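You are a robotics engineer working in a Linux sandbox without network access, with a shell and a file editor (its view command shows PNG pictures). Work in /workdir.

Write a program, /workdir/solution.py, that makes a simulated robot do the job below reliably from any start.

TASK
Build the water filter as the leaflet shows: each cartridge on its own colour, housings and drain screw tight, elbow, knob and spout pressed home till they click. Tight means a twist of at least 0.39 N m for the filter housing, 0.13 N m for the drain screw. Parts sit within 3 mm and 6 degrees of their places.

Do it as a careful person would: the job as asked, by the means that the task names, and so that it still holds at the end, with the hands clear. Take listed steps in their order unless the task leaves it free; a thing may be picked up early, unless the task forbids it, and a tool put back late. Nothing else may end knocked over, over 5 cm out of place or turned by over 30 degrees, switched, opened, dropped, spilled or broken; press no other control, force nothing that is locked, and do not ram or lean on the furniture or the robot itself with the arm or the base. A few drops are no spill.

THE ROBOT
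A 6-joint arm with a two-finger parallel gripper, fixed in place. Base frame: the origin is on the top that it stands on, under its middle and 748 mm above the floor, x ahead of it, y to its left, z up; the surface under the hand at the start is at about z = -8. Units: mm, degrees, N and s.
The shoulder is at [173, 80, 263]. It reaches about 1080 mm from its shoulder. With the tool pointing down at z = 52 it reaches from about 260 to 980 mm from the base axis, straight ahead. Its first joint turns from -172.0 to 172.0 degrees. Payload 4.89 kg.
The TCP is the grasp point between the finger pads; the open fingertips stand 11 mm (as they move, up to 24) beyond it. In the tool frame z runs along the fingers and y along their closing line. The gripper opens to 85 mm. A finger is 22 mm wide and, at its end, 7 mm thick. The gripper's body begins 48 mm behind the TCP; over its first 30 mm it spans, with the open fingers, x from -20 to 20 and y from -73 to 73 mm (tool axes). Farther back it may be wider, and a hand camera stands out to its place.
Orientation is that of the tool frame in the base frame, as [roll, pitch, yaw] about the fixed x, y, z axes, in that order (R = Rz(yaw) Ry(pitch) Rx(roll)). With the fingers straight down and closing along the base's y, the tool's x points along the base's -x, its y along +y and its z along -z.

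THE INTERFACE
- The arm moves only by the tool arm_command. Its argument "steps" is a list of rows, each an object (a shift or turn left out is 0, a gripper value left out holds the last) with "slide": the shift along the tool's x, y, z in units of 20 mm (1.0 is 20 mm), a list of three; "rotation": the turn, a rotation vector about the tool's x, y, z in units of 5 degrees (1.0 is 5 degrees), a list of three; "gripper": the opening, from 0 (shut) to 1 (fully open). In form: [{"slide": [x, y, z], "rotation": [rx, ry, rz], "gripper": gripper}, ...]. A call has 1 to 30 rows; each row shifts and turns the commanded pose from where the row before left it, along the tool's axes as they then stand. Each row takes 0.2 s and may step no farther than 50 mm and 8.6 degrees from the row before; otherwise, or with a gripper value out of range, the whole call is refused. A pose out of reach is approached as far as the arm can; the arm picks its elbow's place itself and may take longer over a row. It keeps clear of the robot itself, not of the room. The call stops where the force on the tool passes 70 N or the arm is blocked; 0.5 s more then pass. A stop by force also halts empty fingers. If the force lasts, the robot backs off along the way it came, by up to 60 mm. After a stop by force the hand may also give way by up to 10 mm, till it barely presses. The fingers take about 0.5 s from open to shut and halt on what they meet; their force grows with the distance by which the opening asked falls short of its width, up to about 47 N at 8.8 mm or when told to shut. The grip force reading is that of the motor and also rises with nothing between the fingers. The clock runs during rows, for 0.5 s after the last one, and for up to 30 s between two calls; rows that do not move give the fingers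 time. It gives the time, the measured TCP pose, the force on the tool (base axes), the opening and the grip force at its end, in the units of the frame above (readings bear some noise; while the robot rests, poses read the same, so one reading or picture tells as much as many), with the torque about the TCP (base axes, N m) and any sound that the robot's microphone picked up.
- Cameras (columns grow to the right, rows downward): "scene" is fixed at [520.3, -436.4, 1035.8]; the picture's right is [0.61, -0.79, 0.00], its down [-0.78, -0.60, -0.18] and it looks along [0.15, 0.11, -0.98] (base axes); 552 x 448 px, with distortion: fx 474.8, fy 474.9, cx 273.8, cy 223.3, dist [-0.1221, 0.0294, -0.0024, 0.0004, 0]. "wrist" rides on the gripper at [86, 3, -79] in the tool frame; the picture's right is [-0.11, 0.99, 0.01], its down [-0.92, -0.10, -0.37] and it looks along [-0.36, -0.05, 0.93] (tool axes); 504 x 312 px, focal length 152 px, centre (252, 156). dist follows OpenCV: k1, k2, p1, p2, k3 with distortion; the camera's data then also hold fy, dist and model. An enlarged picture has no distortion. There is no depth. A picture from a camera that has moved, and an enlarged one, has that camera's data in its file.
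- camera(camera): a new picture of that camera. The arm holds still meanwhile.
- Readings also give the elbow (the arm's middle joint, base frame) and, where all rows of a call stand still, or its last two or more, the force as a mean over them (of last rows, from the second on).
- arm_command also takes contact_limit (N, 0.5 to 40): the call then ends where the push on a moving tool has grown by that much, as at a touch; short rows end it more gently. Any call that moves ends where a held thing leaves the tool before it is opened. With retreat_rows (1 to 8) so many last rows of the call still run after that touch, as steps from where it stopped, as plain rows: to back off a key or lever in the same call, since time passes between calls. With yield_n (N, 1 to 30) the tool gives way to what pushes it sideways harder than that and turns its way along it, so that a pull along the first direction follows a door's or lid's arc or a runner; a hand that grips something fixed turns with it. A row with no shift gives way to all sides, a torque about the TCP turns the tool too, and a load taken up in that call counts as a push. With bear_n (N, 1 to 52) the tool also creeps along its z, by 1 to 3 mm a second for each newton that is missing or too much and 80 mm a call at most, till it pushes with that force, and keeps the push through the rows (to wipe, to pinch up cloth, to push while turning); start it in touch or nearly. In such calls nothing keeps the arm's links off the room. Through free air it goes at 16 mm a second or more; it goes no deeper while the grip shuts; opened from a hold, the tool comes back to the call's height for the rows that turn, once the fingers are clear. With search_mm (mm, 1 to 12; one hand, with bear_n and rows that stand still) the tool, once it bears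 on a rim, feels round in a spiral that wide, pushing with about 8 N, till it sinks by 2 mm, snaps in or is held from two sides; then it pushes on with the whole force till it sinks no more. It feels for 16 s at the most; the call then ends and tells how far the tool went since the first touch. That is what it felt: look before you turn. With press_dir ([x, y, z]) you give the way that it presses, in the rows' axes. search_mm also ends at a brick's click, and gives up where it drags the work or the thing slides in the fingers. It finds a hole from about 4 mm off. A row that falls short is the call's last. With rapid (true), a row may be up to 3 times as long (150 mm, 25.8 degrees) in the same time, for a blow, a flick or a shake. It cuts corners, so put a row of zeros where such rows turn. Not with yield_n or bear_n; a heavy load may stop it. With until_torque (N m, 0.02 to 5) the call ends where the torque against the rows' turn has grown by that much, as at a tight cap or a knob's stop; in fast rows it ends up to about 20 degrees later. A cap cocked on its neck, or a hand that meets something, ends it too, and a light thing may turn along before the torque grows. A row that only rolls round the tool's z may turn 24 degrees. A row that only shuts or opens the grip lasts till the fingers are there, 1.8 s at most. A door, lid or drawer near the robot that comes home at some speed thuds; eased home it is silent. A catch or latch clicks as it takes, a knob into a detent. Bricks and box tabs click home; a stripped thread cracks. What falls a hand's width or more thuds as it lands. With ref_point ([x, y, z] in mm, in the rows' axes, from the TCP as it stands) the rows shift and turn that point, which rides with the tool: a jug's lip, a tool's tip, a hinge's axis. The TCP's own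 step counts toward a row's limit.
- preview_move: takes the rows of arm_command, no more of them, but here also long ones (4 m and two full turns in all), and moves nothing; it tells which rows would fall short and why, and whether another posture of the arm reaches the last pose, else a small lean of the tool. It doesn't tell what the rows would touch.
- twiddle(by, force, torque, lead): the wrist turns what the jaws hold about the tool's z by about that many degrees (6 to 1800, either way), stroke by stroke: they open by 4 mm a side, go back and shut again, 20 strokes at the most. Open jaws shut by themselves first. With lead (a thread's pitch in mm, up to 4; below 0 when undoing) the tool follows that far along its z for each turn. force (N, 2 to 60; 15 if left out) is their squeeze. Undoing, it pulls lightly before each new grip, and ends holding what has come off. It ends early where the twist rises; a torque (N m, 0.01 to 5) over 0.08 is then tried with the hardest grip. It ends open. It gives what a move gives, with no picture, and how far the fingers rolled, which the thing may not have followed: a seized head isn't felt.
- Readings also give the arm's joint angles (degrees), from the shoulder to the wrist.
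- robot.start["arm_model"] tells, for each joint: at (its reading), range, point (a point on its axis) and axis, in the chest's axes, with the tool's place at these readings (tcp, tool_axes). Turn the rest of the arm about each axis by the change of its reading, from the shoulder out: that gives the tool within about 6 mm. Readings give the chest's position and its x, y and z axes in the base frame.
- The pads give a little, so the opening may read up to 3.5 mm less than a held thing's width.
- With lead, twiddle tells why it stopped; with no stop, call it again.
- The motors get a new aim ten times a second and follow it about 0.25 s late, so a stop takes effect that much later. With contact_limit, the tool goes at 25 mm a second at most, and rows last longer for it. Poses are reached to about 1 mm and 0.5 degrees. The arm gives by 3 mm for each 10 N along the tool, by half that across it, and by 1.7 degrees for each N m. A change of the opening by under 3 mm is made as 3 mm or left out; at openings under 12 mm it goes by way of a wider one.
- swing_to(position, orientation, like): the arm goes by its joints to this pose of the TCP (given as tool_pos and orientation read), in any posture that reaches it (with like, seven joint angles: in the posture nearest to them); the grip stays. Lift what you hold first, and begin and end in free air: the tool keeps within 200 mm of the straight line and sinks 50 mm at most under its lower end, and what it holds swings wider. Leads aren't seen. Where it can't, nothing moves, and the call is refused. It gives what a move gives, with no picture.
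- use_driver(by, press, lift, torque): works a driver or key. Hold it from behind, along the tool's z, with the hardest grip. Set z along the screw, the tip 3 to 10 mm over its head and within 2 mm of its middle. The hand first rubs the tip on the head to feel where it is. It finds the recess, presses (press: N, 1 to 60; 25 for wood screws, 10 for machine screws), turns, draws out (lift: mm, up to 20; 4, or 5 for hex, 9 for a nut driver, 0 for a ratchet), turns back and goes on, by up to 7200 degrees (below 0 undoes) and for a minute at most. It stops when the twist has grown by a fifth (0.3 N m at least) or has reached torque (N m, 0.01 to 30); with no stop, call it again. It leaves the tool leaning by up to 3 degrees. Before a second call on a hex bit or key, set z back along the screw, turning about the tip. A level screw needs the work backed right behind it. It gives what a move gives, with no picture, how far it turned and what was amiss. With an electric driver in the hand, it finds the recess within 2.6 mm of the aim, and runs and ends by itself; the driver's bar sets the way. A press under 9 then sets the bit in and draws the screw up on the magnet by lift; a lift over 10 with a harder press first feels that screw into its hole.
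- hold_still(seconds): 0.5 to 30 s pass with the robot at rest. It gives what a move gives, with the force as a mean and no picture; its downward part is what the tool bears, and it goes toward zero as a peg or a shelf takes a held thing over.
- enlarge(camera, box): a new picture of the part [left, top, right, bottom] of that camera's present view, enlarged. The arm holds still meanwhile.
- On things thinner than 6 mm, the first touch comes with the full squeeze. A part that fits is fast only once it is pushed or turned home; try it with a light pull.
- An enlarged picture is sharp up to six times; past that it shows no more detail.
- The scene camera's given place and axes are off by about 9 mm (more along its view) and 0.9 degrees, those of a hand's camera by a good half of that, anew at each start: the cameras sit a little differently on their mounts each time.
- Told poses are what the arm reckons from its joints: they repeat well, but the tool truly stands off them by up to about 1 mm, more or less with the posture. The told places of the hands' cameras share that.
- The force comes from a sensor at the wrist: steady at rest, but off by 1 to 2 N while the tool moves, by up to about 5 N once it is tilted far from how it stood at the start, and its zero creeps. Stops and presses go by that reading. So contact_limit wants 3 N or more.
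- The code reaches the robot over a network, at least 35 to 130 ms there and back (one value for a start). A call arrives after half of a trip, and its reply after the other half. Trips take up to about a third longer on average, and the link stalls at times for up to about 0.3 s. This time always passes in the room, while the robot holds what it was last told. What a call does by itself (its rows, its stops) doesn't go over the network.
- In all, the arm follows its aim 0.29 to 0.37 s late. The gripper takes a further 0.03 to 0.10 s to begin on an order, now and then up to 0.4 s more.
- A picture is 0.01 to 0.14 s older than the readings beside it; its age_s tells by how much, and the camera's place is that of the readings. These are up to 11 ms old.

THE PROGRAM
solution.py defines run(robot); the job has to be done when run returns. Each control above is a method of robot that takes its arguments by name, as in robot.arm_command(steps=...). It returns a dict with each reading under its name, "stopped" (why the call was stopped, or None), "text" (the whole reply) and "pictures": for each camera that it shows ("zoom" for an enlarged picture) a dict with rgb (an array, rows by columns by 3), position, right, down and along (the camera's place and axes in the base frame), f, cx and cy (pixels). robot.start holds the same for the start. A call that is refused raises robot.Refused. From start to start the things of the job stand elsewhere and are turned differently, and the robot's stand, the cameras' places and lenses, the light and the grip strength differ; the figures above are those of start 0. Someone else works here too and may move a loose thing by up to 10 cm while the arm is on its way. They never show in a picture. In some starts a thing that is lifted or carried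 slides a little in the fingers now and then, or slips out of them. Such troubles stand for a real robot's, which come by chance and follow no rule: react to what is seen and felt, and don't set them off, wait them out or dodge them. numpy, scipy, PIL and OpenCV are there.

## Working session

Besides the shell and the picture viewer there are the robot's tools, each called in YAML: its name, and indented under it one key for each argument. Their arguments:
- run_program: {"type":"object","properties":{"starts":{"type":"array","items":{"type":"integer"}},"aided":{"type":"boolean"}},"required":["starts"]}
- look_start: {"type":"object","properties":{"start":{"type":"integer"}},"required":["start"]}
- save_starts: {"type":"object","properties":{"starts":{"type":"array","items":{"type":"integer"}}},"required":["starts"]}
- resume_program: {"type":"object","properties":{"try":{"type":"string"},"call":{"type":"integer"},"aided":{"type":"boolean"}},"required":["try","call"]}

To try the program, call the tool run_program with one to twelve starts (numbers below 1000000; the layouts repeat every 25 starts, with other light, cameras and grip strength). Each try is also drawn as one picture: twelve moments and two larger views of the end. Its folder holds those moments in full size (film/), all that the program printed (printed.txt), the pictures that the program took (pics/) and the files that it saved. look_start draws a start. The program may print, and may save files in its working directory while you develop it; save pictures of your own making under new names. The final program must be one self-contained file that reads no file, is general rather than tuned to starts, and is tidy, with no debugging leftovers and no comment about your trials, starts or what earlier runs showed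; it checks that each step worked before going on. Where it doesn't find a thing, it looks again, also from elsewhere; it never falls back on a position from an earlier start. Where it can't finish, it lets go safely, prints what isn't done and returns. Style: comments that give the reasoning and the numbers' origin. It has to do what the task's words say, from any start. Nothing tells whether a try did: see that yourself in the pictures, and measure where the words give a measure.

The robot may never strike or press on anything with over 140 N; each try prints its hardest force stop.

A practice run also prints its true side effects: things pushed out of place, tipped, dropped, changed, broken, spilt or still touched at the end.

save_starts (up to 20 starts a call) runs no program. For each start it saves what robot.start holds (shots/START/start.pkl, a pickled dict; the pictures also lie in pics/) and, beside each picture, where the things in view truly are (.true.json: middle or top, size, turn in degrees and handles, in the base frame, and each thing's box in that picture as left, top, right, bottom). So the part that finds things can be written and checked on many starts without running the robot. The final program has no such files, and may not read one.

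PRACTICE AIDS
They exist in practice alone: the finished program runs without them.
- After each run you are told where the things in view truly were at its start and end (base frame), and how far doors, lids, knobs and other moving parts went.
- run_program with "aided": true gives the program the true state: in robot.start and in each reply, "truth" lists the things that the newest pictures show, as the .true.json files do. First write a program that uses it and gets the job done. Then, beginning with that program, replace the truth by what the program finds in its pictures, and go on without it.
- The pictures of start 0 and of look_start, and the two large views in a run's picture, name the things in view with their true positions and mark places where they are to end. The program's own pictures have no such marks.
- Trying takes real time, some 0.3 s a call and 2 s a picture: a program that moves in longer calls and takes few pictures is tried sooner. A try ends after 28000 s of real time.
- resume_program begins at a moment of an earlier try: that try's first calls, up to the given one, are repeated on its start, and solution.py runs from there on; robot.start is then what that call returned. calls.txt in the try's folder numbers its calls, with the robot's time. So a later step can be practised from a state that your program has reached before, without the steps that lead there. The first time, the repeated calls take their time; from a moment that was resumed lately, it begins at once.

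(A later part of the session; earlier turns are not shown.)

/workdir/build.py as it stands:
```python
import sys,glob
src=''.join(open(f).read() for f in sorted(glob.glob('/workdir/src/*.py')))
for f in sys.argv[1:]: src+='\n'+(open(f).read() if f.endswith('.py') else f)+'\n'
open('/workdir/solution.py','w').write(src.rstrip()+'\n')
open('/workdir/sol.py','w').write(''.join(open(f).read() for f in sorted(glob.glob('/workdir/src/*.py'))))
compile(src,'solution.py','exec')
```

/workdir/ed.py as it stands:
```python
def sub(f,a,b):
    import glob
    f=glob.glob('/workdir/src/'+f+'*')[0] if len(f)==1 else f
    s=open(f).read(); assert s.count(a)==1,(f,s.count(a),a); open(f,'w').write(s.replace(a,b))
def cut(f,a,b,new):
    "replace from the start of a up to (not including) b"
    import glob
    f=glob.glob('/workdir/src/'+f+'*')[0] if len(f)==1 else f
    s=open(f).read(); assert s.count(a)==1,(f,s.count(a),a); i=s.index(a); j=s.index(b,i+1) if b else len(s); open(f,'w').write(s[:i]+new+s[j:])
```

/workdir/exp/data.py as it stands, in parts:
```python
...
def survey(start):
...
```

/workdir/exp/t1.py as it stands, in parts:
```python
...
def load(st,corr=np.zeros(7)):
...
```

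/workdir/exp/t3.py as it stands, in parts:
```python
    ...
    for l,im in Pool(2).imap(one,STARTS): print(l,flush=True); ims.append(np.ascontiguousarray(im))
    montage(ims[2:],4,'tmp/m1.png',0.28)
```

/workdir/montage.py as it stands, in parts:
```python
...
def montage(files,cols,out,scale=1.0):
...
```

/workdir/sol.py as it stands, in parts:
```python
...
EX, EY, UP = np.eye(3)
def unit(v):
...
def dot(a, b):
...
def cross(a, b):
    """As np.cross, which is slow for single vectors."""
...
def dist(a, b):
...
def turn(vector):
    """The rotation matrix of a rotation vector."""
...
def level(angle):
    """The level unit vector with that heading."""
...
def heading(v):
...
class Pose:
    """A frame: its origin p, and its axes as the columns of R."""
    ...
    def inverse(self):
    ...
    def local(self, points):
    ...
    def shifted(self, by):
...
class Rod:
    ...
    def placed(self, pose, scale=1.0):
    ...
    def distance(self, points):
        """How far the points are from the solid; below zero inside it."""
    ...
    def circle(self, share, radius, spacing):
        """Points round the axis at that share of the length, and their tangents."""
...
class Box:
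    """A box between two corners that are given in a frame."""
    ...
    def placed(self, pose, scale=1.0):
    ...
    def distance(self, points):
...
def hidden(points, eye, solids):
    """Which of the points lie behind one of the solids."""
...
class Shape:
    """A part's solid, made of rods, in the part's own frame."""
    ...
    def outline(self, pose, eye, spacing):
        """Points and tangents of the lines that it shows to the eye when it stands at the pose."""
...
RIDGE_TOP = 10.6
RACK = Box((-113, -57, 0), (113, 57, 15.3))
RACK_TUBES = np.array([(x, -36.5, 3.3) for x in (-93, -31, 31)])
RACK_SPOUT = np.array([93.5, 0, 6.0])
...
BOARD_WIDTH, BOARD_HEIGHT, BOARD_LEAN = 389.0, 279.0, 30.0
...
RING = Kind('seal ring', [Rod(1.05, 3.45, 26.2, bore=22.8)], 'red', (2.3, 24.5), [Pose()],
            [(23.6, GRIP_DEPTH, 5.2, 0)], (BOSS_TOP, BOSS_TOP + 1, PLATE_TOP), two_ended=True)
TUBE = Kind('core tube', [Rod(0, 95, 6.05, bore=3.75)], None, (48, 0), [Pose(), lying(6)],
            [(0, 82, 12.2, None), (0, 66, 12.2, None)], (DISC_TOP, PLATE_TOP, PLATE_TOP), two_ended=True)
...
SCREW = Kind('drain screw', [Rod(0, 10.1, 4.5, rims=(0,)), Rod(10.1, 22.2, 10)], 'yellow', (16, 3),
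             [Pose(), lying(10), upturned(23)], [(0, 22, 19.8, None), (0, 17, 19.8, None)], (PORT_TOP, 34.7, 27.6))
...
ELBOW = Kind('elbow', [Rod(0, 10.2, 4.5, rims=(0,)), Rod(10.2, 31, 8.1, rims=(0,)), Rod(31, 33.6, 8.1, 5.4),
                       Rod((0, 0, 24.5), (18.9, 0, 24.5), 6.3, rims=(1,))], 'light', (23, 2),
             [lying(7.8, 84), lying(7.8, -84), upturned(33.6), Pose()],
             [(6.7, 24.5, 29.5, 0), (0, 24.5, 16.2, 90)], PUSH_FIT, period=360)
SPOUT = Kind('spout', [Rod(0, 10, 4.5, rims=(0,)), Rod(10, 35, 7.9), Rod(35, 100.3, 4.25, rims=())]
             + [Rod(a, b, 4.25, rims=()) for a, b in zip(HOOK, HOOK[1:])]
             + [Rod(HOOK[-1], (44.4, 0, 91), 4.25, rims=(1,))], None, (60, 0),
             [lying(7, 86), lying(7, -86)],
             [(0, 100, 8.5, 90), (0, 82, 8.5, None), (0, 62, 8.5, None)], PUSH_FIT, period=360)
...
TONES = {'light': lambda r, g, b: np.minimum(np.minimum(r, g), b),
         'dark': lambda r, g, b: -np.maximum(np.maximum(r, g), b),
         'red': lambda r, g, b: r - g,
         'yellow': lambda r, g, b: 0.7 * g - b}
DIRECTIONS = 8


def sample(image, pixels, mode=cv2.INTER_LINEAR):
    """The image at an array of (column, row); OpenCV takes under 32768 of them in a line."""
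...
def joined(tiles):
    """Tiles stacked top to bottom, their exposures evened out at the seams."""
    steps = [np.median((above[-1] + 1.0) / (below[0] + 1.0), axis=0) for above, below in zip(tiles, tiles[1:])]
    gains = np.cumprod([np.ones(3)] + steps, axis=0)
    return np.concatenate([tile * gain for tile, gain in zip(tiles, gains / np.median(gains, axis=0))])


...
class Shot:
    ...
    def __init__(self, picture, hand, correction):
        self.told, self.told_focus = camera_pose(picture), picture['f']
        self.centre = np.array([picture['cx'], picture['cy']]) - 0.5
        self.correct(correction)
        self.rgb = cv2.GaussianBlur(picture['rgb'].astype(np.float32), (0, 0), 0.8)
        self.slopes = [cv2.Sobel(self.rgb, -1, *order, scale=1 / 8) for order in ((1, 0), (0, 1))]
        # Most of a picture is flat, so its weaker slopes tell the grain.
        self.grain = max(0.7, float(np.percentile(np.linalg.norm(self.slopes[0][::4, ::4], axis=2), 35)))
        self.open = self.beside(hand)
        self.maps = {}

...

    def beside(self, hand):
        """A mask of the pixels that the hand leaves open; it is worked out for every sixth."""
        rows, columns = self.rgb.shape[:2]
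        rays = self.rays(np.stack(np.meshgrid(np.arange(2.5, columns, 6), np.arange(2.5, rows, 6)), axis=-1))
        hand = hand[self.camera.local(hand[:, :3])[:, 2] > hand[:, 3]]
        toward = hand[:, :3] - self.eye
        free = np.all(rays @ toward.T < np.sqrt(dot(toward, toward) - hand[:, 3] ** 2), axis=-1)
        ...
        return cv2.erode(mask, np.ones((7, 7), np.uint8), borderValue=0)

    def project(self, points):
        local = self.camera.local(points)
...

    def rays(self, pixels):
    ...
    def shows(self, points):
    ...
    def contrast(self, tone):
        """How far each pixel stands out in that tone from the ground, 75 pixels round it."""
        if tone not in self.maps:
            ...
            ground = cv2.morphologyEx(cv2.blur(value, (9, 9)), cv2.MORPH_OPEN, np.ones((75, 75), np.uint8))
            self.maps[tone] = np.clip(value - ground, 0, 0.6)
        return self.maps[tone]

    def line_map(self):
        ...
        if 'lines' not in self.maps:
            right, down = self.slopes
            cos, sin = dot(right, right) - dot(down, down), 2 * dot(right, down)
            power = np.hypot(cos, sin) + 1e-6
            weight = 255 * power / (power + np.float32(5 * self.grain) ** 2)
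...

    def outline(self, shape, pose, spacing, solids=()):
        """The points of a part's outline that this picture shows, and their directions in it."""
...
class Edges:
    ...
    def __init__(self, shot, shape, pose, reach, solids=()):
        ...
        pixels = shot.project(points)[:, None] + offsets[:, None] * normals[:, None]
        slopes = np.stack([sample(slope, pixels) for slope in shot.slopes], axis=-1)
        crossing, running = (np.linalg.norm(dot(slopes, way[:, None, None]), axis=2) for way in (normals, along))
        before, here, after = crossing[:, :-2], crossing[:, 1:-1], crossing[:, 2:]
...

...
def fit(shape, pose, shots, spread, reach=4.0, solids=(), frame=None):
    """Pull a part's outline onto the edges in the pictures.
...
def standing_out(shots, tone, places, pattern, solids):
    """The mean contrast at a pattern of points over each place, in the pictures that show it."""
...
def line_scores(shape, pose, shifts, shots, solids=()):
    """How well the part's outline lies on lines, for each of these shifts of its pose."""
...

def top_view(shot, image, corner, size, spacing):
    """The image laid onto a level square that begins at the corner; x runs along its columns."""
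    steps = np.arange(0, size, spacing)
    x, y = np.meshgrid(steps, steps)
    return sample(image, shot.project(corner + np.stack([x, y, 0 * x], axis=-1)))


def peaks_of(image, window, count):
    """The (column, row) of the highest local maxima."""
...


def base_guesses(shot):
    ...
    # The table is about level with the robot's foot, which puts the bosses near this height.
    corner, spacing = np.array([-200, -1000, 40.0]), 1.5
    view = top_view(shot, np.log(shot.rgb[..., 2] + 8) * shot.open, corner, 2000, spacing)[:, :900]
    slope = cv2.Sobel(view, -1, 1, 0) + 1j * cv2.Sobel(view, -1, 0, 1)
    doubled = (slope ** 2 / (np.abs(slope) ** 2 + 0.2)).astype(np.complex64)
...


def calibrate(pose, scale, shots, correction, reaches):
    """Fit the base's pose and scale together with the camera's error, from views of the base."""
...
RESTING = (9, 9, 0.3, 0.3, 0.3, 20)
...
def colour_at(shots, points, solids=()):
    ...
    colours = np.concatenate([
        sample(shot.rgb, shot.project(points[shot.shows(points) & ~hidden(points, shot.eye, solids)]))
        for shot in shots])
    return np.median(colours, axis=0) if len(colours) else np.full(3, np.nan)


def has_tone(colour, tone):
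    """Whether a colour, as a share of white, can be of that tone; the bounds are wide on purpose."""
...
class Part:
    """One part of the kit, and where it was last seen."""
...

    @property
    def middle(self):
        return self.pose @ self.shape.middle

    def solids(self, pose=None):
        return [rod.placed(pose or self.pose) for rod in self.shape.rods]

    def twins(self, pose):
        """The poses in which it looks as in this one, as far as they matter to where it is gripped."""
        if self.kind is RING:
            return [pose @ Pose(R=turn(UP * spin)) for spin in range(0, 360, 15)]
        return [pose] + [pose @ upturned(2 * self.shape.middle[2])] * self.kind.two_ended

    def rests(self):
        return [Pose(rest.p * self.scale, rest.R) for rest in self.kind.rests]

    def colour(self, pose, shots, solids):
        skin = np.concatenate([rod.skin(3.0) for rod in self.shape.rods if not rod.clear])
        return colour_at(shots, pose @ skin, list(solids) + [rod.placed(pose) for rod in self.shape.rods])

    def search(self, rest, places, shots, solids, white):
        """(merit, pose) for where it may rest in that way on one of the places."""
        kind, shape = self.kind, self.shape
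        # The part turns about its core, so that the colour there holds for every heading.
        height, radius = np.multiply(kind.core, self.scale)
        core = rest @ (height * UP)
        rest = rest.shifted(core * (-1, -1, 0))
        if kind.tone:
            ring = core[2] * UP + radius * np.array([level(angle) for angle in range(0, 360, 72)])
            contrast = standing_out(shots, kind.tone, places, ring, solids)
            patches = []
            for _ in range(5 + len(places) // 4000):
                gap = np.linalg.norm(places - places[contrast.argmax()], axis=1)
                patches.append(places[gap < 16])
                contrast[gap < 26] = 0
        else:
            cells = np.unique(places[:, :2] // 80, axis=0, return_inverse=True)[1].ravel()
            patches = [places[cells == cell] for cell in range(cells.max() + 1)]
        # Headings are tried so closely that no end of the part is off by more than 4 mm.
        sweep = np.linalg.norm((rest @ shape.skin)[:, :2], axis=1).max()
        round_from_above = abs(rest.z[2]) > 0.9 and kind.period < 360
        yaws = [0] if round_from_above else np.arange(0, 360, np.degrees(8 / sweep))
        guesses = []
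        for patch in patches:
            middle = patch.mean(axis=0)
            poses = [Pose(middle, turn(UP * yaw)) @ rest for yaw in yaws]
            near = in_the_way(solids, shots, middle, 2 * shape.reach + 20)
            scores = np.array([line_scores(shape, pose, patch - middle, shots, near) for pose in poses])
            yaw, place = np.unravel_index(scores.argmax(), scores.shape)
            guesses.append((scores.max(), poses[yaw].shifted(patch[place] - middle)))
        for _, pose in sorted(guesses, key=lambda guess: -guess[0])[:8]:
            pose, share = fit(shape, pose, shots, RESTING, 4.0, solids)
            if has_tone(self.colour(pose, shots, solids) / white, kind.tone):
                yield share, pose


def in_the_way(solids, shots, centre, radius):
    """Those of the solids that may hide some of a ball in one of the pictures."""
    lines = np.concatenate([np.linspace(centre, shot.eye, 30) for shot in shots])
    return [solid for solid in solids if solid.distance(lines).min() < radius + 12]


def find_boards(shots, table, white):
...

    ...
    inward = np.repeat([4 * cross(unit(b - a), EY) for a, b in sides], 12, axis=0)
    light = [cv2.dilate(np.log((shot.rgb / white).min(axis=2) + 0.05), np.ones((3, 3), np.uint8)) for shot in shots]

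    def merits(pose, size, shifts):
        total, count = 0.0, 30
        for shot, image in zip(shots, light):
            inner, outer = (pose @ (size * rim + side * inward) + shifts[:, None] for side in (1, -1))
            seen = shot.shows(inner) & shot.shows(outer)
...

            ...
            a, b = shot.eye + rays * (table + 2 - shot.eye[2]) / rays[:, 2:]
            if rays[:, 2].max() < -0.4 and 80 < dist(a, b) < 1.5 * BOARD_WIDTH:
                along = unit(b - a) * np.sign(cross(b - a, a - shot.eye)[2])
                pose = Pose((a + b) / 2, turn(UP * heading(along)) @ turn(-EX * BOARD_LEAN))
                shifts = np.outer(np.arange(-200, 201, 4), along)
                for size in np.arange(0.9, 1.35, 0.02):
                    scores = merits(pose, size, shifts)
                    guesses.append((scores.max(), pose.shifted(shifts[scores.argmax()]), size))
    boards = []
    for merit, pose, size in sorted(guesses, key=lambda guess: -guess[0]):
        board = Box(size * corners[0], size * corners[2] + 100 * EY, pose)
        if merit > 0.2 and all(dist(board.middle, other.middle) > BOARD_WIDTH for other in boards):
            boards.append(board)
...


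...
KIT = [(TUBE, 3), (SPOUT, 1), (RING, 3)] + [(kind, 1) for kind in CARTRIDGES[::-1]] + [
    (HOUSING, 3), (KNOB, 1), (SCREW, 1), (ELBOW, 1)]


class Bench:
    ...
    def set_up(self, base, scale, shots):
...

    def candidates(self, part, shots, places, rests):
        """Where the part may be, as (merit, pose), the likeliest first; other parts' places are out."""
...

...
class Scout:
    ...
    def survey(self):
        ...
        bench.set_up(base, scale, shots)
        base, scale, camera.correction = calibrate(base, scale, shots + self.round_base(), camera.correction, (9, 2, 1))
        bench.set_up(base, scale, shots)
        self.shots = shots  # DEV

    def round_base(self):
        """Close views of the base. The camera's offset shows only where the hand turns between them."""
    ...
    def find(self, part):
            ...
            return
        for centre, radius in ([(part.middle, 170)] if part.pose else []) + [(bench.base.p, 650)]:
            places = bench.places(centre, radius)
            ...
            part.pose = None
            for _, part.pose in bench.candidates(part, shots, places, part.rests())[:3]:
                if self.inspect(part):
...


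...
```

run_program:
  starts: [204,205,206,207,208,209,210,211,214,215,217,222]
  aided: true

```text
start 204: the simulator could not run this start; take another

start 205: the simulator could not run this start; take another

start 206: the program ran to its end; ended at 154 s after 66 calls; force stops 0; side effects: none; picture: runs/017_start206/film.png
truly, at the start (base frame, mm): filter base middle [659.0, -181.0, 18.0], turned -36.0 degrees; seal ring middle [554.0, -277.0, 8.0], turned 165.0 degrees; core tube middle [868.0, -564.0, 54.0], turned 113.0 degrees; sediment cartridge middle [539.0, -383.0, 41.0], turned 67.0 degrees; seal ring middle [636.0, -328.0, 8.0], turned 160.0 degrees; core tube middle [909.0, -503.0, 54.0], turned -80.0 degrees; carbon cartridge middle [661.0, 107.0, 41.0], turned -113.0 degrees; seal ring middle [717.0, -373.0, 8.0], turned 144.0 degrees; core tube middle [949.0, -442.0, 54.0], turned -14.0 degrees; resin cartridge middle [558.0, 30.0, 42.0], turned -56.0 degrees; filter housing middle [380.0, -102.0, 23.0], turned -66.0 degrees; filter housing middle [501.0, -65.0, 23.0], turned 50.0 degrees; filter housing middle [737.0, -48.0, 23.0], turned 128.0 degrees; inlet elbow middle [823.0, -159.0, 2.0], turned -14.0 degrees; drain screw middle [456.0, -274.0, 7.0], turned -13.0 degrees; flow knob middle [784.0, -451.0, 8.0], turned -127.0 degrees
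truly, at the end (base frame, mm): filter base middle [659.0, -181.0, 18.0], turned -36.0 degrees; seal ring middle [554.0, -277.0, 8.0], turned 165.0 degrees; core tube middle [868.0, -564.0, 54.0], turned 113.0 degrees; sediment cartridge middle [539.0, -383.0, 41.0], turned 67.0 degrees; seal ring middle [636.0, -328.0, 8.0], turned 160.0 degrees; core tube middle [909.0, -503.0, 54.0], turned -80.0 degrees; carbon cartridge middle [661.0, 107.0, 41.0], turned -113.0 degrees; seal ring middle [717.0, -373.0, 8.0], turned 144.0 degrees; core tube middle [949.0, -442.0, 54.0], turned -14.0 degrees; resin cartridge middle [558.0, 30.0, 42.0], turned -56.0 degrees; filter housing middle [380.0, -102.0, 23.0], turned -66.0 degrees; filter housing middle [501.0, -65.0, 23.0], turned 50.0 degrees; filter housing middle [737.0, -48.0, 23.0], turned 128.0 degrees; inlet elbow middle [823.0, -159.0, 2.0], turned -14.0 degrees; drain screw middle [456.0, -274.0, 7.0], turned -13.0 degrees; flow knob middle [784.0, -451.0, 8.0], turned -127.0 degrees
 9 [ 2.28  3.08 -0.55 -0.01  0.14  0.09  0.08] 90.181744771

start 207: the program ran to its end; ended at 73 s after 66 calls; force stops 0; side effects: none; picture: runs/017_start207/film.png
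truly, at the start (base frame, mm): filter base middle [674.0, -119.0, 18.0], turned 130.0 degrees; seal ring middle [537.0, -217.0, 8.0], turned -76.0 degrees; core tube middle [801.0, -383.0, 53.0], turned 104.0 degrees; sediment cartridge middle [385.0, 22.0, 41.0], turned 37.0 degrees; seal ring middle [581.0, -295.0, 8.0], turned 133.0 degrees; core tube middle [849.0, -329.0, 53.0], turned -102.0 degrees; carbon cartridge middle [533.0, 87.0, 41.0], turned 120.0 degrees; seal ring middle [635.0, -366.0, 8.0], turned -67.0 degrees; core tube middle [897.0, -274.0, 53.0], turned -146.0 degrees; resin cartridge middle [369.0, -177.0, 41.0], turned -94.0 degrees; filter housing middle [266.0, -62.0, 22.0], turned -135.0 degrees; filter housing middle [464.0, -36.0, 23.0], turned -81.0 degrees; filter housing middle [538.0, 207.0, 23.0], turned 54.0 degrees; inlet elbow middle [980.0, -324.0, 2.0], turned -109.0 degrees; drain screw middle [915.0, -368.0, 7.0], turned -141.0 degrees; flow knob middle [729.0, -433.0, 8.0], turned 9.0 degrees
truly, at the end (base frame, mm): filter base middle [674.0, -119.0, 18.0], turned 130.0 degrees; seal ring middle [537.0, -217.0, 8.0], turned -76.0 degrees; core tube middle [801.0, -383.0, 53.0], turned 104.0 degrees; sediment cartridge middle [385.0, 22.0, 41.0], turned 37.0 degrees; seal ring middle [581.0, -295.0, 8.0], turned 133.0 degrees; core tube middle [849.0, -329.0, 53.0], turned -102.0 degrees; carbon cartridge middle [533.0, 87.0, 41.0], turned 120.0 degrees; seal ring middle [635.0, -366.0, 8.0], turned -67.0 degrees; core tube middle [897.0, -274.0, 53.0], turned -146.0 degrees; resin cartridge middle [369.0, -177.0, 41.0], turned -94.0 degrees; filter housing middle [266.0, -62.0, 22.0], turned -135.0 degrees;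 filter housing middle [464.0, -36.0, 23.0], turned -81.0 degrees; filter housing middle [538.0, 207.0, 23.0], turned 54.0 degrees; inlet elbow middle [980.0, -324.0, 2.0], turned -109.0 degrees; drain screw middle [915.0, -368.0, 7.0], turned -141.0 degrees; flow knob middle [729.0, -433.0, 8.0], turned 9.0 degrees
 9 [ 3.29  0.48 10.01 -0.21 -0.1  -0.39 -0.17] 78.700761972

start 208: the simulator could not run this start; take another

start 209: the simulator could not run this start; take another

start 210: the program did not end by itself; ended at 22 s after 50 calls; force stops 0; side effects: none; picture: runs/017_start210/film.png
truly, at the start (base frame, mm): filter base middle [666.0, -172.0, 20.0], turned -24.0 degrees; seal ring middle [408.0, -155.0, 14.0], turned 176.0 degrees; core tube middle [815.0, -377.0, 52.0], turned -175.0 degrees; sediment cartridge middle [556.0, -12.0, 41.0], turned -63.0 degrees; seal ring middle [487.0, -210.0, 14.0], turned -48.0 degrees; core tube middle [867.0, -338.0, 52.0], turned -166.0 degrees; carbon cartridge middle [471.0, -10.0, 41.0], turned 62.0 degrees; seal ring middle [570.0, -263.0, 14.0], turned 124.0 degrees; core tube middle [918.0, -298.0, 52.0], turned -179.0 degrees; resin cartridge middle [301.0, -272.0, 41.0], turned -158.0 degrees; filter housing middle [328.0, -27.0, 25.0], turned -115.0 degrees; filter housing middle [402.0, 134.0, 25.0], turned 136.0 degrees; filter housing middle [560.0, 181.0, 24.0], turned 137.0 degrees; inlet elbow middle [799.0, -522.0, 5.0], turned 139.0 degrees; drain screw middle [944.0, -345.0, 10.0], turned 141.0 degrees; flow knob middle [877.0, -442.0, 12.0], turned -164.0 degrees
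truly, at the end (base frame, mm): filter base middle [666.0, -172.0, 20.0], turned -24.0 degrees; seal ring middle [408.0, -155.0, 14.0], turned 176.0 degrees; core tube middle [815.0, -377.0, 52.0], turned -175.0 degrees; sediment cartridge middle [556.0, -12.0, 41.0], turned -63.0 degrees; seal ring middle [487.0, -210.0, 14.0], turned -48.0 degrees; core tube middle [867.0, -338.0, 52.0], turned -166.0 degrees; carbon cartridge middle [471.0, -10.0, 41.0], turned 62.0 degrees; seal ring middle [570.0, -263.0, 14.0], turned 124.0 degrees; core tube middle [918.0, -298.0, 52.0], turned -179.0 degrees; resin cartridge middle [301.0, -272.0, 41.0], turned -158.0 degrees; filter housing middle [328.0, -27.0, 25.0], turned -115.0 degrees; filter housing middle [402.0, 134.0, 25.0], turned 136.0 degrees; filter housing middle [560.0, 181.0, 24.0], turned 137.0 degrees; inlet elbow middle [799.0, -522.0, 5.0], turned 139.0 degrees; drain screw middle [944.0, -345.0, 10.0], turned 141.0 degrees; flow knob middle [877.0, -442.0, 12.0], turned -164.0 degrees

start 211: the simulator could not run this start; take another

start 214: the program did not end by itself; ended at 20 s after 50 calls; force stops 0; side effects: none; picture: runs/017_start214/film.png
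truly, at the start (base frame, mm): filter base middle [668.0, -235.0, 18.0], turned -36.0 degrees; seal ring middle [535.0, -318.0, 8.0], turned 139.0 degrees; core tube middle [857.0, -510.0, 53.0], turned -8.0 degrees; sediment cartridge middle [715.0, -97.0, 41.0], turned 113.0 degrees; seal ring middle [608.0, -364.0, 8.0], turned -54.0 degrees; core tube middle [919.0, -470.0, 53.0], turned -150.0 degrees; carbon cartridge middle [484.0, -386.0, 41.0], turned -39.0 degrees; seal ring middle [667.0, -414.0, 8.0], turned -43.0 degrees; core tube middle [980.0, -430.0, 53.0], turned 137.0 degrees; resin cartridge middle [473.0, -156.0, 41.0], turned 29.0 degrees; filter housing middle [331.0, -204.0, 22.0], turned -143.0 degrees; filter housing middle [396.0, -82.0, 23.0], turned 93.0 degrees; filter housing middle [531.0, 39.0, 23.0], turned 55.0 degrees; inlet elbow middle [871.0, -223.0, 1.0], turned -57.0 degrees; drain screw middle [618.0, -457.0, 6.0], turned 151.0 degrees; flow knob middle [716.0, -539.0, 7.0], turned 153.0 degrees
truly, at the end (base frame, mm): filter base middle [668.0, -235.0, 18.0], turned -36.0 degrees; seal ring middle [535.0, -318.0, 8.0], turned 139.0 degrees; core tube middle [857.0, -510.0, 53.0], turned -8.0 degrees; sediment cartridge middle [715.0, -97.0, 41.0], turned 113.0 degrees; seal ring middle [608.0, -364.0, 8.0], turned -54.0 degrees; core tube middle [919.0, -470.0, 53.0], turned -150.0 degrees; carbon cartridge middle [484.0, -386.0, 41.0], turned -39.0 degrees; seal ring middle [667.0, -414.0, 8.0], turned -43.0 degrees; resin cartridge middle [473.0, -156.0, 41.0], turned 29.0 degrees; filter housing middle [331.0, -204.0, 22.0], turned -143.0 degrees; filter housing middle [396.0, -82.0, 23.0], turned 93.0 degrees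; filter housing middle [531.0, 39.0, 23.0], turned 55.0 degrees; inlet elbow middle [871.0, -223.0, 1.0], turned -57.0 degrees; drain screw middle [618.0, -457.0, 6.0], turned 151.0 degrees; flow knob middle [716.0, -539.0, 7.0], turned 153.0 degrees; filter spout middle [1047.0, -361.0, 73.0], turned 78.0 degrees

start 215: the simulator could not run this start; take another

start 217: the simulator could not run this start; take another

start 222: the program did not end by itself; ended at 28 s after 50 calls; force stops 0; side effects: none; picture: runs/017_start222/film.png
truly, at the start (base frame, mm): filter base middle [734.0, -202.0, 21.0], turned -38.0 degrees; seal ring middle [549.0, -233.0, 11.0], turned -22.0 degrees; core tube middle [832.0, -470.0, 55.0], turned 166.0 degrees; sediment cartridge middle [474.0, 47.0, 43.0], turned -109.0 degrees; seal ring middle [616.0, -283.0, 11.0], turned 115.0 degrees; core tube middle [892.0, -430.0, 55.0], turned 115.0 degrees; carbon cartridge middle [611.0, 192.0, 43.0], turned -128.0 degrees; seal ring middle [682.0, -332.0, 11.0], turned 156.0 degrees; core tube middle [953.0, -391.0, 55.0], turned -63.0 degrees; resin cartridge middle [669.0, 32.0, 43.0], turned 119.0 degrees; filter housing middle [389.0, -221.0, 25.0], turned 29.0 degrees; filter housing middle [542.0, -9.0, 25.0], turned -121.0 degrees; filter housing middle [748.0, -55.0, 25.0], turned 146.0 degrees; inlet elbow middle [622.0, -379.0, 4.0], turned -6.0 degrees; filter spout middle [1018.0, -323.0, 75.0], turned 78.0 degrees; spinner lid middle [387.0, 181.0, 10.0], turned -33.0 degrees
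truly, at the end (base frame, mm): filter base middle [734.0, -202.0, 21.0], turned -38.0 degrees; seal ring middle [549.0, -233.0, 11.0], turned -22.0 degrees; core tube middle [832.0, -470.0, 55.0], turned 166.0 degrees; sediment cartridge middle [474.0, 47.0, 43.0], turned -109.0 degrees; seal ring middle [616.0, -283.0, 11.0], turned 115.0 degrees; core tube middle [892.0, -430.0, 55.0], turned 115.0 degrees; carbon cartridge middle [611.0, 192.0, 43.0], turned -128.0 degrees; seal ring middle [682.0, -332.0, 11.0], turned 156.0 degrees; core tube middle [953.0, -391.0, 55.0], turned -63.0 degrees; resin cartridge middle [669.0, 32.0, 43.0], turned 119.0 degrees; filter housing middle [389.0, -221.0, 25.0], turned 29.0 degrees; filter housing middle [542.0, -9.0, 25.0], turned -121.0 degrees; filter housing middle [748.0, -55.0, 25.0], turned 146.0 degrees; inlet elbow middle [622.0, -379.0, 4.0], turned -6.0 degrees; drain screw middle [965.0, -499.0, 9.0], turned -78.0 degrees; filter spout middle [1018.0, -323.0, 75.0], turned 78.0 degrees
```

```bash
cd /workdir; ls runs | tail -12; for s in 210 214 222; do tail -3 runs/017_start$s/printed.txt; tail -2 runs/017_start$s/calls.txt | cut -c1-200; done; free -m; cat /sys/fs/cgroup/memory.max /sys/fs/cgroup/memory.peak /sys/fs/cgroup/memory.events 2>/dev/null; df -h /workdir | tail -1; du -sh runs; ps aux --sort=-rss | head -5 | cut -c1-200; dmesg 2>/dev/null | tail -5
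```

```text
017_start204
017_start205
017_start206
017_start207
017_start208
017_start209
017_start210
017_start211
017_start214
017_start215
017_start217
017_start222
49 21.4 s enlarge
50 21.5 s enlarge
49 20.1 s enlarge
50 20.2 s enlarge
49 27.9 s enlarge
50 28.4 s enlarge
               total        used        free      shared  buff/cache   available
Mem:            3984         343        3651          13         208        3641
Swap:              0           0           0
/dev/vda        252G  2.1G   80G   3% /
609M	runs
USER       PID %CPU %MEM    VSZ   RSS TTY      STAT START   TIME COMMAND
root         1  0.3  0.3  65616 13404 ?        S<Ll 13:42   0:18 /process_api --firecracker-init --addr 0.0.0.0:2024 --max-ws-buffer-size 32768 --block-local-connections --log-vsock-port 5002 --contro
agent    27637  0.0  0.1   7112  4240 ?        R    15:03   0:00 ps aux --sort=-rss
agent      449  0.0  0.0   6228  3468 ?        Ss   13:42   0:00 bash /dev/fd/3
```

```bash
cd /workdir && python3 - <<'E'
from ed import *
sub('d','''    return np.concatenate([tile * gain for tile, gain in zip(tiles, gains / np.median(gains, axis=0))])''',
'''    gains = np.float32(gains / np.median(gains, axis=0))
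    return np.concatenate([tile * gain for tile, gain in zip(tiles, gains)])''')
cut('d','''        self.rgb = cv2.GaussianBlur''','''        self.open = self.beside''','''        # Whole numbers, FINE to a grey level, take half the memory of floats.
        self.image = (FINE * cv2.GaussianBlur(picture['rgb'], (0, 0), 0.9)).astype(np.uint16)
        # Most of a picture is flat, so its weaker slopes tell the grain.
        self.grain = max(0.7, float(np.percentile(np.linalg.norm(self.slopes(self.lattice(6))[..., 0], axis=2), 35)))
''')
cut('d','''    def beside(self, hand):''','''    def project(self''','''    @property
    def rgb(self):
        return self.image / np.float32(FINE)

    def colours(self, pixels):
        return sample(self.image, pixels) / np.float32(FINE)

    def slopes(self, pixels):
        """How the three colours change there, to the right and downward."""
        return np.stack([self.colours(pixels + way) - self.colours(pixels - way) for way in np.eye(2)], axis=-1) / 2

    def lattice(self, spacing):
        steps = (np.arange((spacing - 1) / 2, size, spacing) for size in self.image.shape[1::-1])
        return np.stack(np.meshgrid(*steps), axis=-1)

    def beside(self, hand):
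        """A mask of the pixels that the hand leaves open; it is worked out for every sixth."""
        hand = hand[self.camera.local(hand[:, :3])[:, 2] > hand[:, 3]]
        toward = hand[:, :3] - self.eye
        grazing = np.sqrt(dot(toward, toward) - hand[:, 3] ** 2)
        free = np.uint8([np.all(row @ toward.T < grazing, axis=1) for row in self.rays(self.lattice(6))])
        mask = cv2.resize(free, self.image.shape[1::-1], interpolation=cv2.INTER_NEAREST)
        return cv2.erode(mask, np.ones((7, 7), np.uint8), borderValue=0)

''')
sub('d','''            self.maps[tone] = np.clip(value - ground, 0, 0.6)''','''            self.maps[tone] = np.uint8(255 * np.clip((value - ground) / 0.6, 0, 1))''')
sub('d','''        """How far each pixel stands out in that tone from the ground, 75 pixels round it."""''','''        """How far each pixel stands out in that tone from the ground, 75 pixels round it: 0 to 255."""''')
sub('d','''            right, down = self.slopes
            cos, sin = dot(right, right) - dot(down, down), 2 * dot(right, down)
''','''            cos = sin = 0
            for channel in cv2.split(self.image):
                right, down = (cv2.Sobel(channel, cv2.CV_32F, x, 1 - x, scale=1 / 8 / FINE) for x in (1, 0))
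                cos, sin = cos + right * right - down * down, sin + 2 * right * down
''')
sub('d','''        slopes = np.stack([sample(slope, pixels) for slope in shot.slopes], axis=-1)
''','''        slopes = shot.slopes(pixels)
''')
sub('d','DIRECTIONS = 8\n','DIRECTIONS = 8\nFINE = 64\n')
sub('e','''        sample(shot.rgb, shot.project(points[shot.shows(points) & ~hidden(points, shot.eye, solids)]))
        for shot in shots])''','''        shot.colours(shot.project(points[shot.shows(points) & ~hidden(points, shot.eye, solids)])) for shot in shots])''')
cut('d','def top_view(','def peaks_of','''def top_view(shot, image, corner, size, spacing):
    """The image laid onto a level rectangle that begins at the corner; x runs along its columns."""
    row = corner + np.outer(np.arange(0, size[0], spacing), EX)
    return sample(image, np.float32([shot.project(row + y * EY) for y in np.arange(0, size[1], spacing)]))


''')
sub('d','''    corner, spacing = np.array([-200, -1000, 40.0]), 1.5
    view = top_view(shot, np.log(shot.rgb[..., 2] + 8) * shot.open, corner, 2000, spacing)[:, :900]
''','''    corner, spacing = np.r_[shot.eye[:2] - 600, 40.0], 1.5
    view = top_view(shot, np.log(shot.rgb[..., 2] + 8) * shot.open, corner, (1200, 1200), spacing)
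''')
sub('e','''            if rays[:, 2].max() < -0.4 and 80 < dist(a, b) < 1.5 * BOARD_WIDTH:
                along = unit(b - a) * np.sign(cross(b - a, a - shot.eye)[2])
                pose = Pose((a + b) / 2, turn(UP * heading(along)) @ turn(-EX * BOARD_LEAN))
                shifts = np.outer(np.arange(-200, 201, 4), along)
                for size in np.arange(0.9, 1.35, 0.02):
                    scores = merits(pose, size, shifts)
                    guesses.append((scores.max(), pose.shifted(shifts[scores.argmax()]), size))
    boards = []
''','''            if rays[:, 2].max() < -0.4 and 80 < dist(a, b) < 1.5 * BOARD_WIDTH:
                along = unit(b - a) * np.sign(cross(b - a, a - shot.eye)[2])
                pose = Pose((a + b) / 2, turn(UP * heading(along)) @ turn(-EX * BOARD_LEAN))
                feet.append((merits(pose, dist(a, b) / BOARD_WIDTH, np.zeros((1, 3)), 12)[0], pose))
    guesses, boards = [], []
    for _, pose in sorted(feet, key=lambda foot: -foot[0])[:16]:
        shifts = np.outer(np.arange(-200, 201, 5), pose.x)
        for size in np.arange(0.9, 1.35, 0.02):
            scores = merits(pose, size, shifts)
            guesses.append((scores.max(), pose.shifted(shifts[scores.argmax()]), size))
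''')
sub('e','''    guesses = []
    for shot, image in zip(shots, light):''','''    feet = []
    for shot, image in zip(shots, light):''')
sub('e','''    def merits(pose, size, shifts):''','''    def merits(pose, size, shifts, first=None):''')
sub('e','''(pose @ (size * rim + side * inward) + shifts[:, None] for''','''(pose @ (size * rim + side * inward)[:first] + shifts[:, None] for''')
sub('e','''    light = [cv2.dilate(np.log((shot.rgb / white).min(axis=2) + 0.05), np.ones((3, 3), np.uint8)) for shot in shots]''',
'''    light = [cv2.dilate(np.log(TONES['light'](*cv2.split(shot.rgb / white)) + 0.05), np.ones((3, 3), np.uint8))
             for shot in shots]''')
sub('e','merit > 0.2 and','merit > 0.26 and')
sub('h','''        base, scale, camera.correction = calibrate(base, scale, shots + self.round_base(), camera.correction, (9, 2, 1))
        bench.set_up(base, scale, shots)
        self.shots = shots  # DEV
''','''        close = self.round_base()
        base, bench.scale, camera.correction = calibrate(base, scale, shots + close, camera.correction, (9, 2, 1))
        bench.boards = [board.placed(base @ bench.base.inverse()) for board in bench.boards]
        bench.base, bench.table = base, base.p[2]
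        bench.take_stock(shots)
''')

cut('e','    def search(self, rest','def in_the_way','''    def search(self, rest, places, shots, solids, white):
        """(merit, pose) for where it may rest in that way on one of the places."""
        kind, shape = self.kind, self.shape
        # The part turns about its core, so that the colour there holds for every heading.
        height, radius = np.multiply(kind.core, self.scale)
        core = rest @ (height * UP)
        rest = rest.shifted(core * (-1, -1, 0))
        if kind.tone:
            ring = core[2] * UP + radius * np.array([level(angle) for angle in range(0, 360, 72)])
            contrast = standing_out(shots, kind.tone, places, ring, solids)
            patches = [places[np.linalg.norm(places - places[seed], axis=1) < 16]
                       for seed in best_apart(contrast, places, 24, 8 + len(places) // 2500)]
        else:
            cells = np.unique(places[:, :2] // 80, axis=0, return_inverse=True)[1].ravel()
            patches = [places[cells == cell] for cell in range(cells.max() + 1)]
        # Headings are tried so closely that no end of the part is off by more than 4 mm.
        sweep = np.linalg.norm((rest @ shape.skin)[:, :2], axis=1).max()
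        round_from_above = abs(rest.z[2]) > 0.9 and kind.period < 360
        yaws = [0] if round_from_above else np.arange(0, 360, np.degrees(8 / sweep))
        guesses = []
        for patch in patches:
            middle = patch.mean(axis=0)
            poses = [Pose(middle, turn(UP * yaw)) @ rest for yaw in yaws]
            near = in_the_way(solids, shots, middle, 2 * shape.reach + 20)
            if kind.tone and len(poses) > 30:
                # A long part's other end has the same tone, which rules most headings out.
                ends = np.array([pose @ shape.rods[0].circle(0.4, 0.9 * shape.rods[0].radii[0], 15)[0]
                                 for pose in poses])
                contrast = standing_out(shots, kind.tone, ends.reshape(-1, 3), np.zeros((1, 3)), near)
                poses = [poses[k] for k in np.argsort(-contrast.reshape(len(poses), -1).mean(axis=1))[:12]]
            scores = np.array([line_scores(shape, pose, patch - middle, shots, near) for pose in poses])
            for place in best_apart(scores.max(axis=0), patch, 32, 2):
                guesses.append((scores[:, place].max(), poses[scores[:, place].argmax()].shifted(patch[place] - middle)))
        scores, poses = zip(*guesses) if guesses else ((), ())
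        for best in best_apart(scores, np.reshape([pose @ shape.middle for pose in poses], (-1, 3)), 10, 10):
            pose, share = fit(shape, poses[best], shots, RESTING, 4.0, solids)
            if has_tone(self.colour(pose, shots, solids) / white, kind.tone):
                yield share, pose


def best_apart(scores, points, gap, count):
    """The numbers of the best-scoring points that lie at least that far apart."""
    scores = np.array(scores, float)
    for _ in range(count):
        if scores.any():
            best = scores.argmax()
            scores[np.linalg.norm(points - points[best], axis=1) < gap] = 0
            yield best


''')
cut('f','    def candidates(self',None,'''    def ways_to_rest(self, part, places, usual):
        """(rest, places) for how and where the part may be: as it comes, or also after a fall."""
        kind, scale = part.kind, self.scale
        on_table = np.c_[places[:, :2], np.full(len(places), self.table)]
        if kind is RING:
            yield Pose(), on_table + scale * RIDGE_TOP * UP
        elif kind is TUBE:
            yield Pose(), on_table + scale * RACK_TUBES[0, 2] * UP
        elif kind is SPOUT and self.rack:
            # Its hole is at one end of the rack, and it leans toward its hook there.
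            ends = np.abs(self.rack.pose.local(on_table))[:, :2] - scale * RACK_SPOUT[:2]
            yield Pose(R=turn(EY * 4)), on_table[np.hypot(*ends.T) < 14] + scale * RACK_SPOUT[2] * UP
        count = 0 if kind in (RING, TUBE, SPOUT) else 1 if kind.two_ended else 2
        for rest in part.rests()[:count if usual else None]:
            yield rest, places

    def candidates(self, part, shots, places, usual=False):
        """Where the part may be, as (merit, pose), the likeliest first; other parts' places are out."""
        solids = self.solids(part)
        finds = [find for rest, spots in self.ways_to_rest(part, places, usual) if len(spots)
                 for find in part.search(rest, spots, shots, solids, self.white)]
        taken, kept = [other.middle for other in self.parts if other is not part and other.pose], []
        for merit, pose in sorted(finds, key=lambda find: -find[0]):
            middle = pose @ part.shape.middle
            if (all(dist(middle, point) > 24 for point in taken)
                    and all(solid.distance(middle) > 0 for solid in solids)):
                kept.append((merit, pose))
                taken.append(middle)
        self.log.append((part.kind, kept))  # DEV
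        return kept

    log = []  # DEV

    def take_stock(self, shots):
        """Find the kit's parts round the base. One that doesn't show gets no pose for now."""
        for kind, count in KIT:
            places = self.places(self.base.p, BENCH_RADIUS)
            parts = [Part(kind, self.scale) for _ in range(count)]
            finds = self.candidates(parts[0], shots, places[places[:, 2] == self.table], usual=True)
            if kind is SPOUT:
                finds = self.candidates(parts[0], shots, places, usual=True)
            poses = [pose for merit, pose in finds if merit > 0.22]
            if kind is TUBE:
                poses = self.find_rack(poses, shots) or poses
            for part, pose in zip(parts, poses):
                part.pose = pose
            self.parts += parts
            if kind is RING and len(poses) > 1:
                self.ridge = self.ridge_under([pose.p for pose in poses[:count]])

    def find_rack(self, tubes, shots):
        """Place the rack by any two of its row of tubes, which is on its far side. Gives the row."""
        shape = Shape([TUBE.rods[0].placed(Pose(at)) for at in RACK_TUBES], self.scale)
        slots, finds = RACK_TUBES * self.scale, []
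        for (a, b), (first, second) in itertools.product(itertools.permutations(tubes, 2),
                                                         itertools.combinations(slots, 2)):
            if abs(dist(a.p, b.p) - dist(first, second)) < 6 and cross(a.p - self.base.p, b.p - a.p)[2] > 0:
                axes = turn(UP * heading(b.p - a.p))
                finds.append(fit(shape, Pose(a.p - axes @ first, axes), shots, (9, 9, 0.01, 0.01, 0.01, 5)))
        pose, share = max(finds, key=lambda find: find[1], default=(None, 0))
        self.rack_merit = sorted({round(find[1], 2) for find in finds})[::-1]  # DEV
        if share < 0.25:
            return []
        self.rack = RACK.placed(pose, self.scale)
        return [Pose(pose @ slot) for slot in slots]

    def ridge_under(self, feet):
        """The ridge is some 20 mm wide and runs through the row of rings."""
        a, b = max(itertools.combinations(feet, 2), key=lambda pair: dist(*pair))
        half = dist(a, b) / 2 + 40
        frame = Pose(np.r_[(a + b)[:2] / 2, self.table], turn(UP * heading(b - a)))
        return Box((-half, -13, 0), (half, 13, RIDGE_TOP * self.scale), frame)


''')
sub('f','''            finds = self.candidates(parts[0], shots, places[places[:, 2] == self.table], usual=True)
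            if kind is SPOUT:
                finds = self.candidates(parts[0], shots, places, usual=True)
''','''            finds = self.candidates(parts[0], shots, places[(places[:, 2] == self.table) | (kind is SPOUT)], usual=True)
''')
sub('f','''(SCREW, 1), (ELBOW, 1)]
''','''(SCREW, 1), (ELBOW, 1)]
BENCH_RADIUS = 620.0  # how far round the base they are sought
''')
sub('h','bench.candidates(part, shots, places, part.rests())','bench.candidates(part, shots, places)')
sub('h','(bench.base.p, 650)','(bench.base.p, BENCH_RADIUS)')
E
python3 build.py; export OMP_NUM_THREADS=1 OPENBLAS_NUM_THREADS=1; python3 exp/t4.py
cat > exp/t2.py <<'E'
import sys,time; sys.path+=['.','exp']
from data import *
import warnings; warnings.simplefilter('ignore')
NAME={'seal ring':'ring','core tube':'tube','white cartridge':'sediment','black cartridge':'carbon','orange cartridge':'resin','housing':'housing','drain screw':'screw','knob':'knob','elbow':'elbow','spout':'spout'}
STARTS=sorted({int(f.split('start')[1].split('/')[0]) for f in glob.glob('runs/*/log.pkl')})
def one(st):
    P,B,s,T=survey(st,5); t=time.time()
    b=Bench(); b.set_up(B,s,P); b.log=[]; b.take_stock(P)
    line='%d %.0fs boards '%(st,time.time()-t)+' '.join('%.2f/%.2f'%(x.merit,x.half[0]*2/389) for x in b.boards)+' rack '+' '.join('%.2f'%m for m in b.rack_merit[:1])
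    for kind,F in b.log:
        sh=Shape(kind.rods,s); TT=[x['centre'] for x in T if NAME[kind.name] in x['name']]; n=dict(KIT)[kind]
        line+=' |'+NAME[kind.name][:4]+' '+' '.join('%d%s'%(100*f[0],'?' if len(TT)<n and i<n and min([dist(f[1]@sh.middle,c) for c in TT]+[99])>9 else '' if min([dist(f[1]@sh.middle,c) for c in TT]+[99])<9 else 'X' if i<n else 'x') for i,f in enumerate(F[:n+1]))+' MISS'*(len(F)<n)
    b.log=[]; pickle.dump(b,open('tmp/bench%d.pkl'%st,'wb'))
    return line
if __name__=='__main__':
    from multiprocessing import Pool
    cv2.setNumThreads(1)
    for l in Pool(2).imap(one,[int(a) for a in sys.argv[1:]] or STARTS): print(l,flush=True)
E
python3 exp/t2.py
```

```text
import 80 MB 0.2 s
load 175 MB 0.7 s
[(936, 1512), (936, 1512), (936, 1512), (936, 1512), (936, 1512), (624, 504), (624, 504), (312, 1008)]
find 175 MB 0.8 s
cal 275 MB 1.3 s
setup 287 MB 2.4 s
cal 287 MB 2.8 s
stock 298 MB 27.0 s
200 25s boards 0.71/1.02 0.71/1.02 rack 0.46 |tube 50 49 47 26x |spou 55? 19x |ring 77 76 72 |resi 76 17x |carb 89 |sedi 78 18x |hous 66 64 56 24x |knob 60 42x |scre 59 24x |elbo 25X 22x
201 24s boards 0.74/1.04 0.63/1.02 rack 0.52 |tube 59 58 55 27x |spou 57 13x |ring 79 79 79 |resi 87 17x |carb 89 |sedi 69 22x |hous 63 61 58 24x |knob 69 |scre 70 23x |elbo 54 33x
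202 23s boards 0.77/1.08 rack 0.56 |tube 57 55 53 39x |spou 58? 16x |ring 86 83 81 |resi 88 16x |carb 87 |sedi 85 21x |hous 70 67 62 25x |knob 57X 51 |scre 79 22x |elbo 52 36x
203 23s boards 0.80/1.16 0.46/1.16 rack 0.51 |tube 61 60 55 27x |spou 47? 14x |ring 89 85 84 |resi 70 22x |carb 87 |sedi 72 19x |hous 62 60 56 20x |knob 57 48x |scre 71 33x |elbo 54 26x
206 26s boards 0.51/1.16 rack 0.54 |tube 59 58 58 32x |spou 65? 24x |ring 87 85 84 |resi 89 9x |carb 84 |sedi 76 14x |hous 68 63 61 25x |knob 67 23x |scre 59 46x |elbo 55 24x
207 22s boards 0.80/1.04 0.55/1.04 rack 0.55 |tube 63 58 57 23x |spou 64? 19x |ring 86 83 78 |resi 83 22x |carb 89 |sedi 79 26x |hous 68 61 53 28x |knob 65 26x |scre 77 |elbo 53 27x
```

```bash
cd /workdir && cat > exp/t5.py <<'E'
from t2 import *
from montage import montage
def crop(shot,part,pose,tag,half=45):
    c=shot.project(pose@part.shape.middle); k=110/half
    M=np.array([[k,0,110-k*c[0]],[0,k,110-k*c[1]]]); im=cv2.warpAffine(shot.rgb.clip(0,255).astype(np.uint8),M,(220,220))[...,::-1].copy()
    for p in shot.project(part.shape.outline(pose,shot.eye,4)[0]): cv2.circle(im,tuple(int(v) for v in M@[*p,1]),0,(0,255,0))
    cv2.putText(im,tag,(2,12),0,.4,(0,255,255)); return im
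if __name__=='__main__':
  out=[]
  for a in sys.argv[1:]:
    st,name,idx=a.split(':'); P,B,s,T=survey(int(st),5); b=pickle.load(open('tmp/bench%s.pkl'%st,'rb'))
    part=[p for p in b.parts if name in p.kind.name][0]; part.kind=[k for k,_ in KIT if k.name==part.kind.name][0]
    if idx=='t': c=[x['centre'] for x in T if name in x['name']][0]; pl=b.places(c,40); i=0
    else: pl=b.places(b.base.p,620); i=int(idx)
    F=b.candidates(part,P,pl[pl[:,2]==b.table],True); m,pose=F[i]; print(a,m,pose.p,pose.z)
    out+=[crop(x,part,pose,a) for x in P]
  montage(out,10,'tmp/m1.png',0.9)
E
export OMP_NUM_THREADS=1 OPENBLAS_NUM_THREADS=1; python3 exp/t5.py 200:elbow:t 202:knob:0 202:knob:1 203:knob:1 206:screw:1 200:knob:1
```

```text
200:elbow:t 0.22186495176848875 [ 675.16946977 -576.76898278    1.9274429 ] [ 9.05567381e-02 -9.95891296e-01  6.54769763e-05]
202:knob:0 0.58 [ 525.20469767 -261.19922712    8.06350321] [8.28928953e-01 5.59353876e-01 1.80508370e-04]
202:knob:1 0.5146443514644351 [ 847.72597613 -460.81721386    8.05153576] [-7.71744489e-01  6.35932725e-01  1.10406846e-04]
203:knob:1 0.48214285714285715 [5.67771079e+02 1.73444774e-01 1.27787175e+01] [-7.27050230e-01  6.86584269e-01 -6.55954757e-05]
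206:screw:1 0.4666666666666667 [187.60218727 123.64399306  -6.09566684] [-3.00050597e-05 -1.02887889e-04  9.99999994e-01]
200:knob:1 0.42105263157894735 [ 475.60472749 -229.46442136    7.03845374] [-9.58283346e-01 -2.85819921e-01  3.66185320e-05]
```

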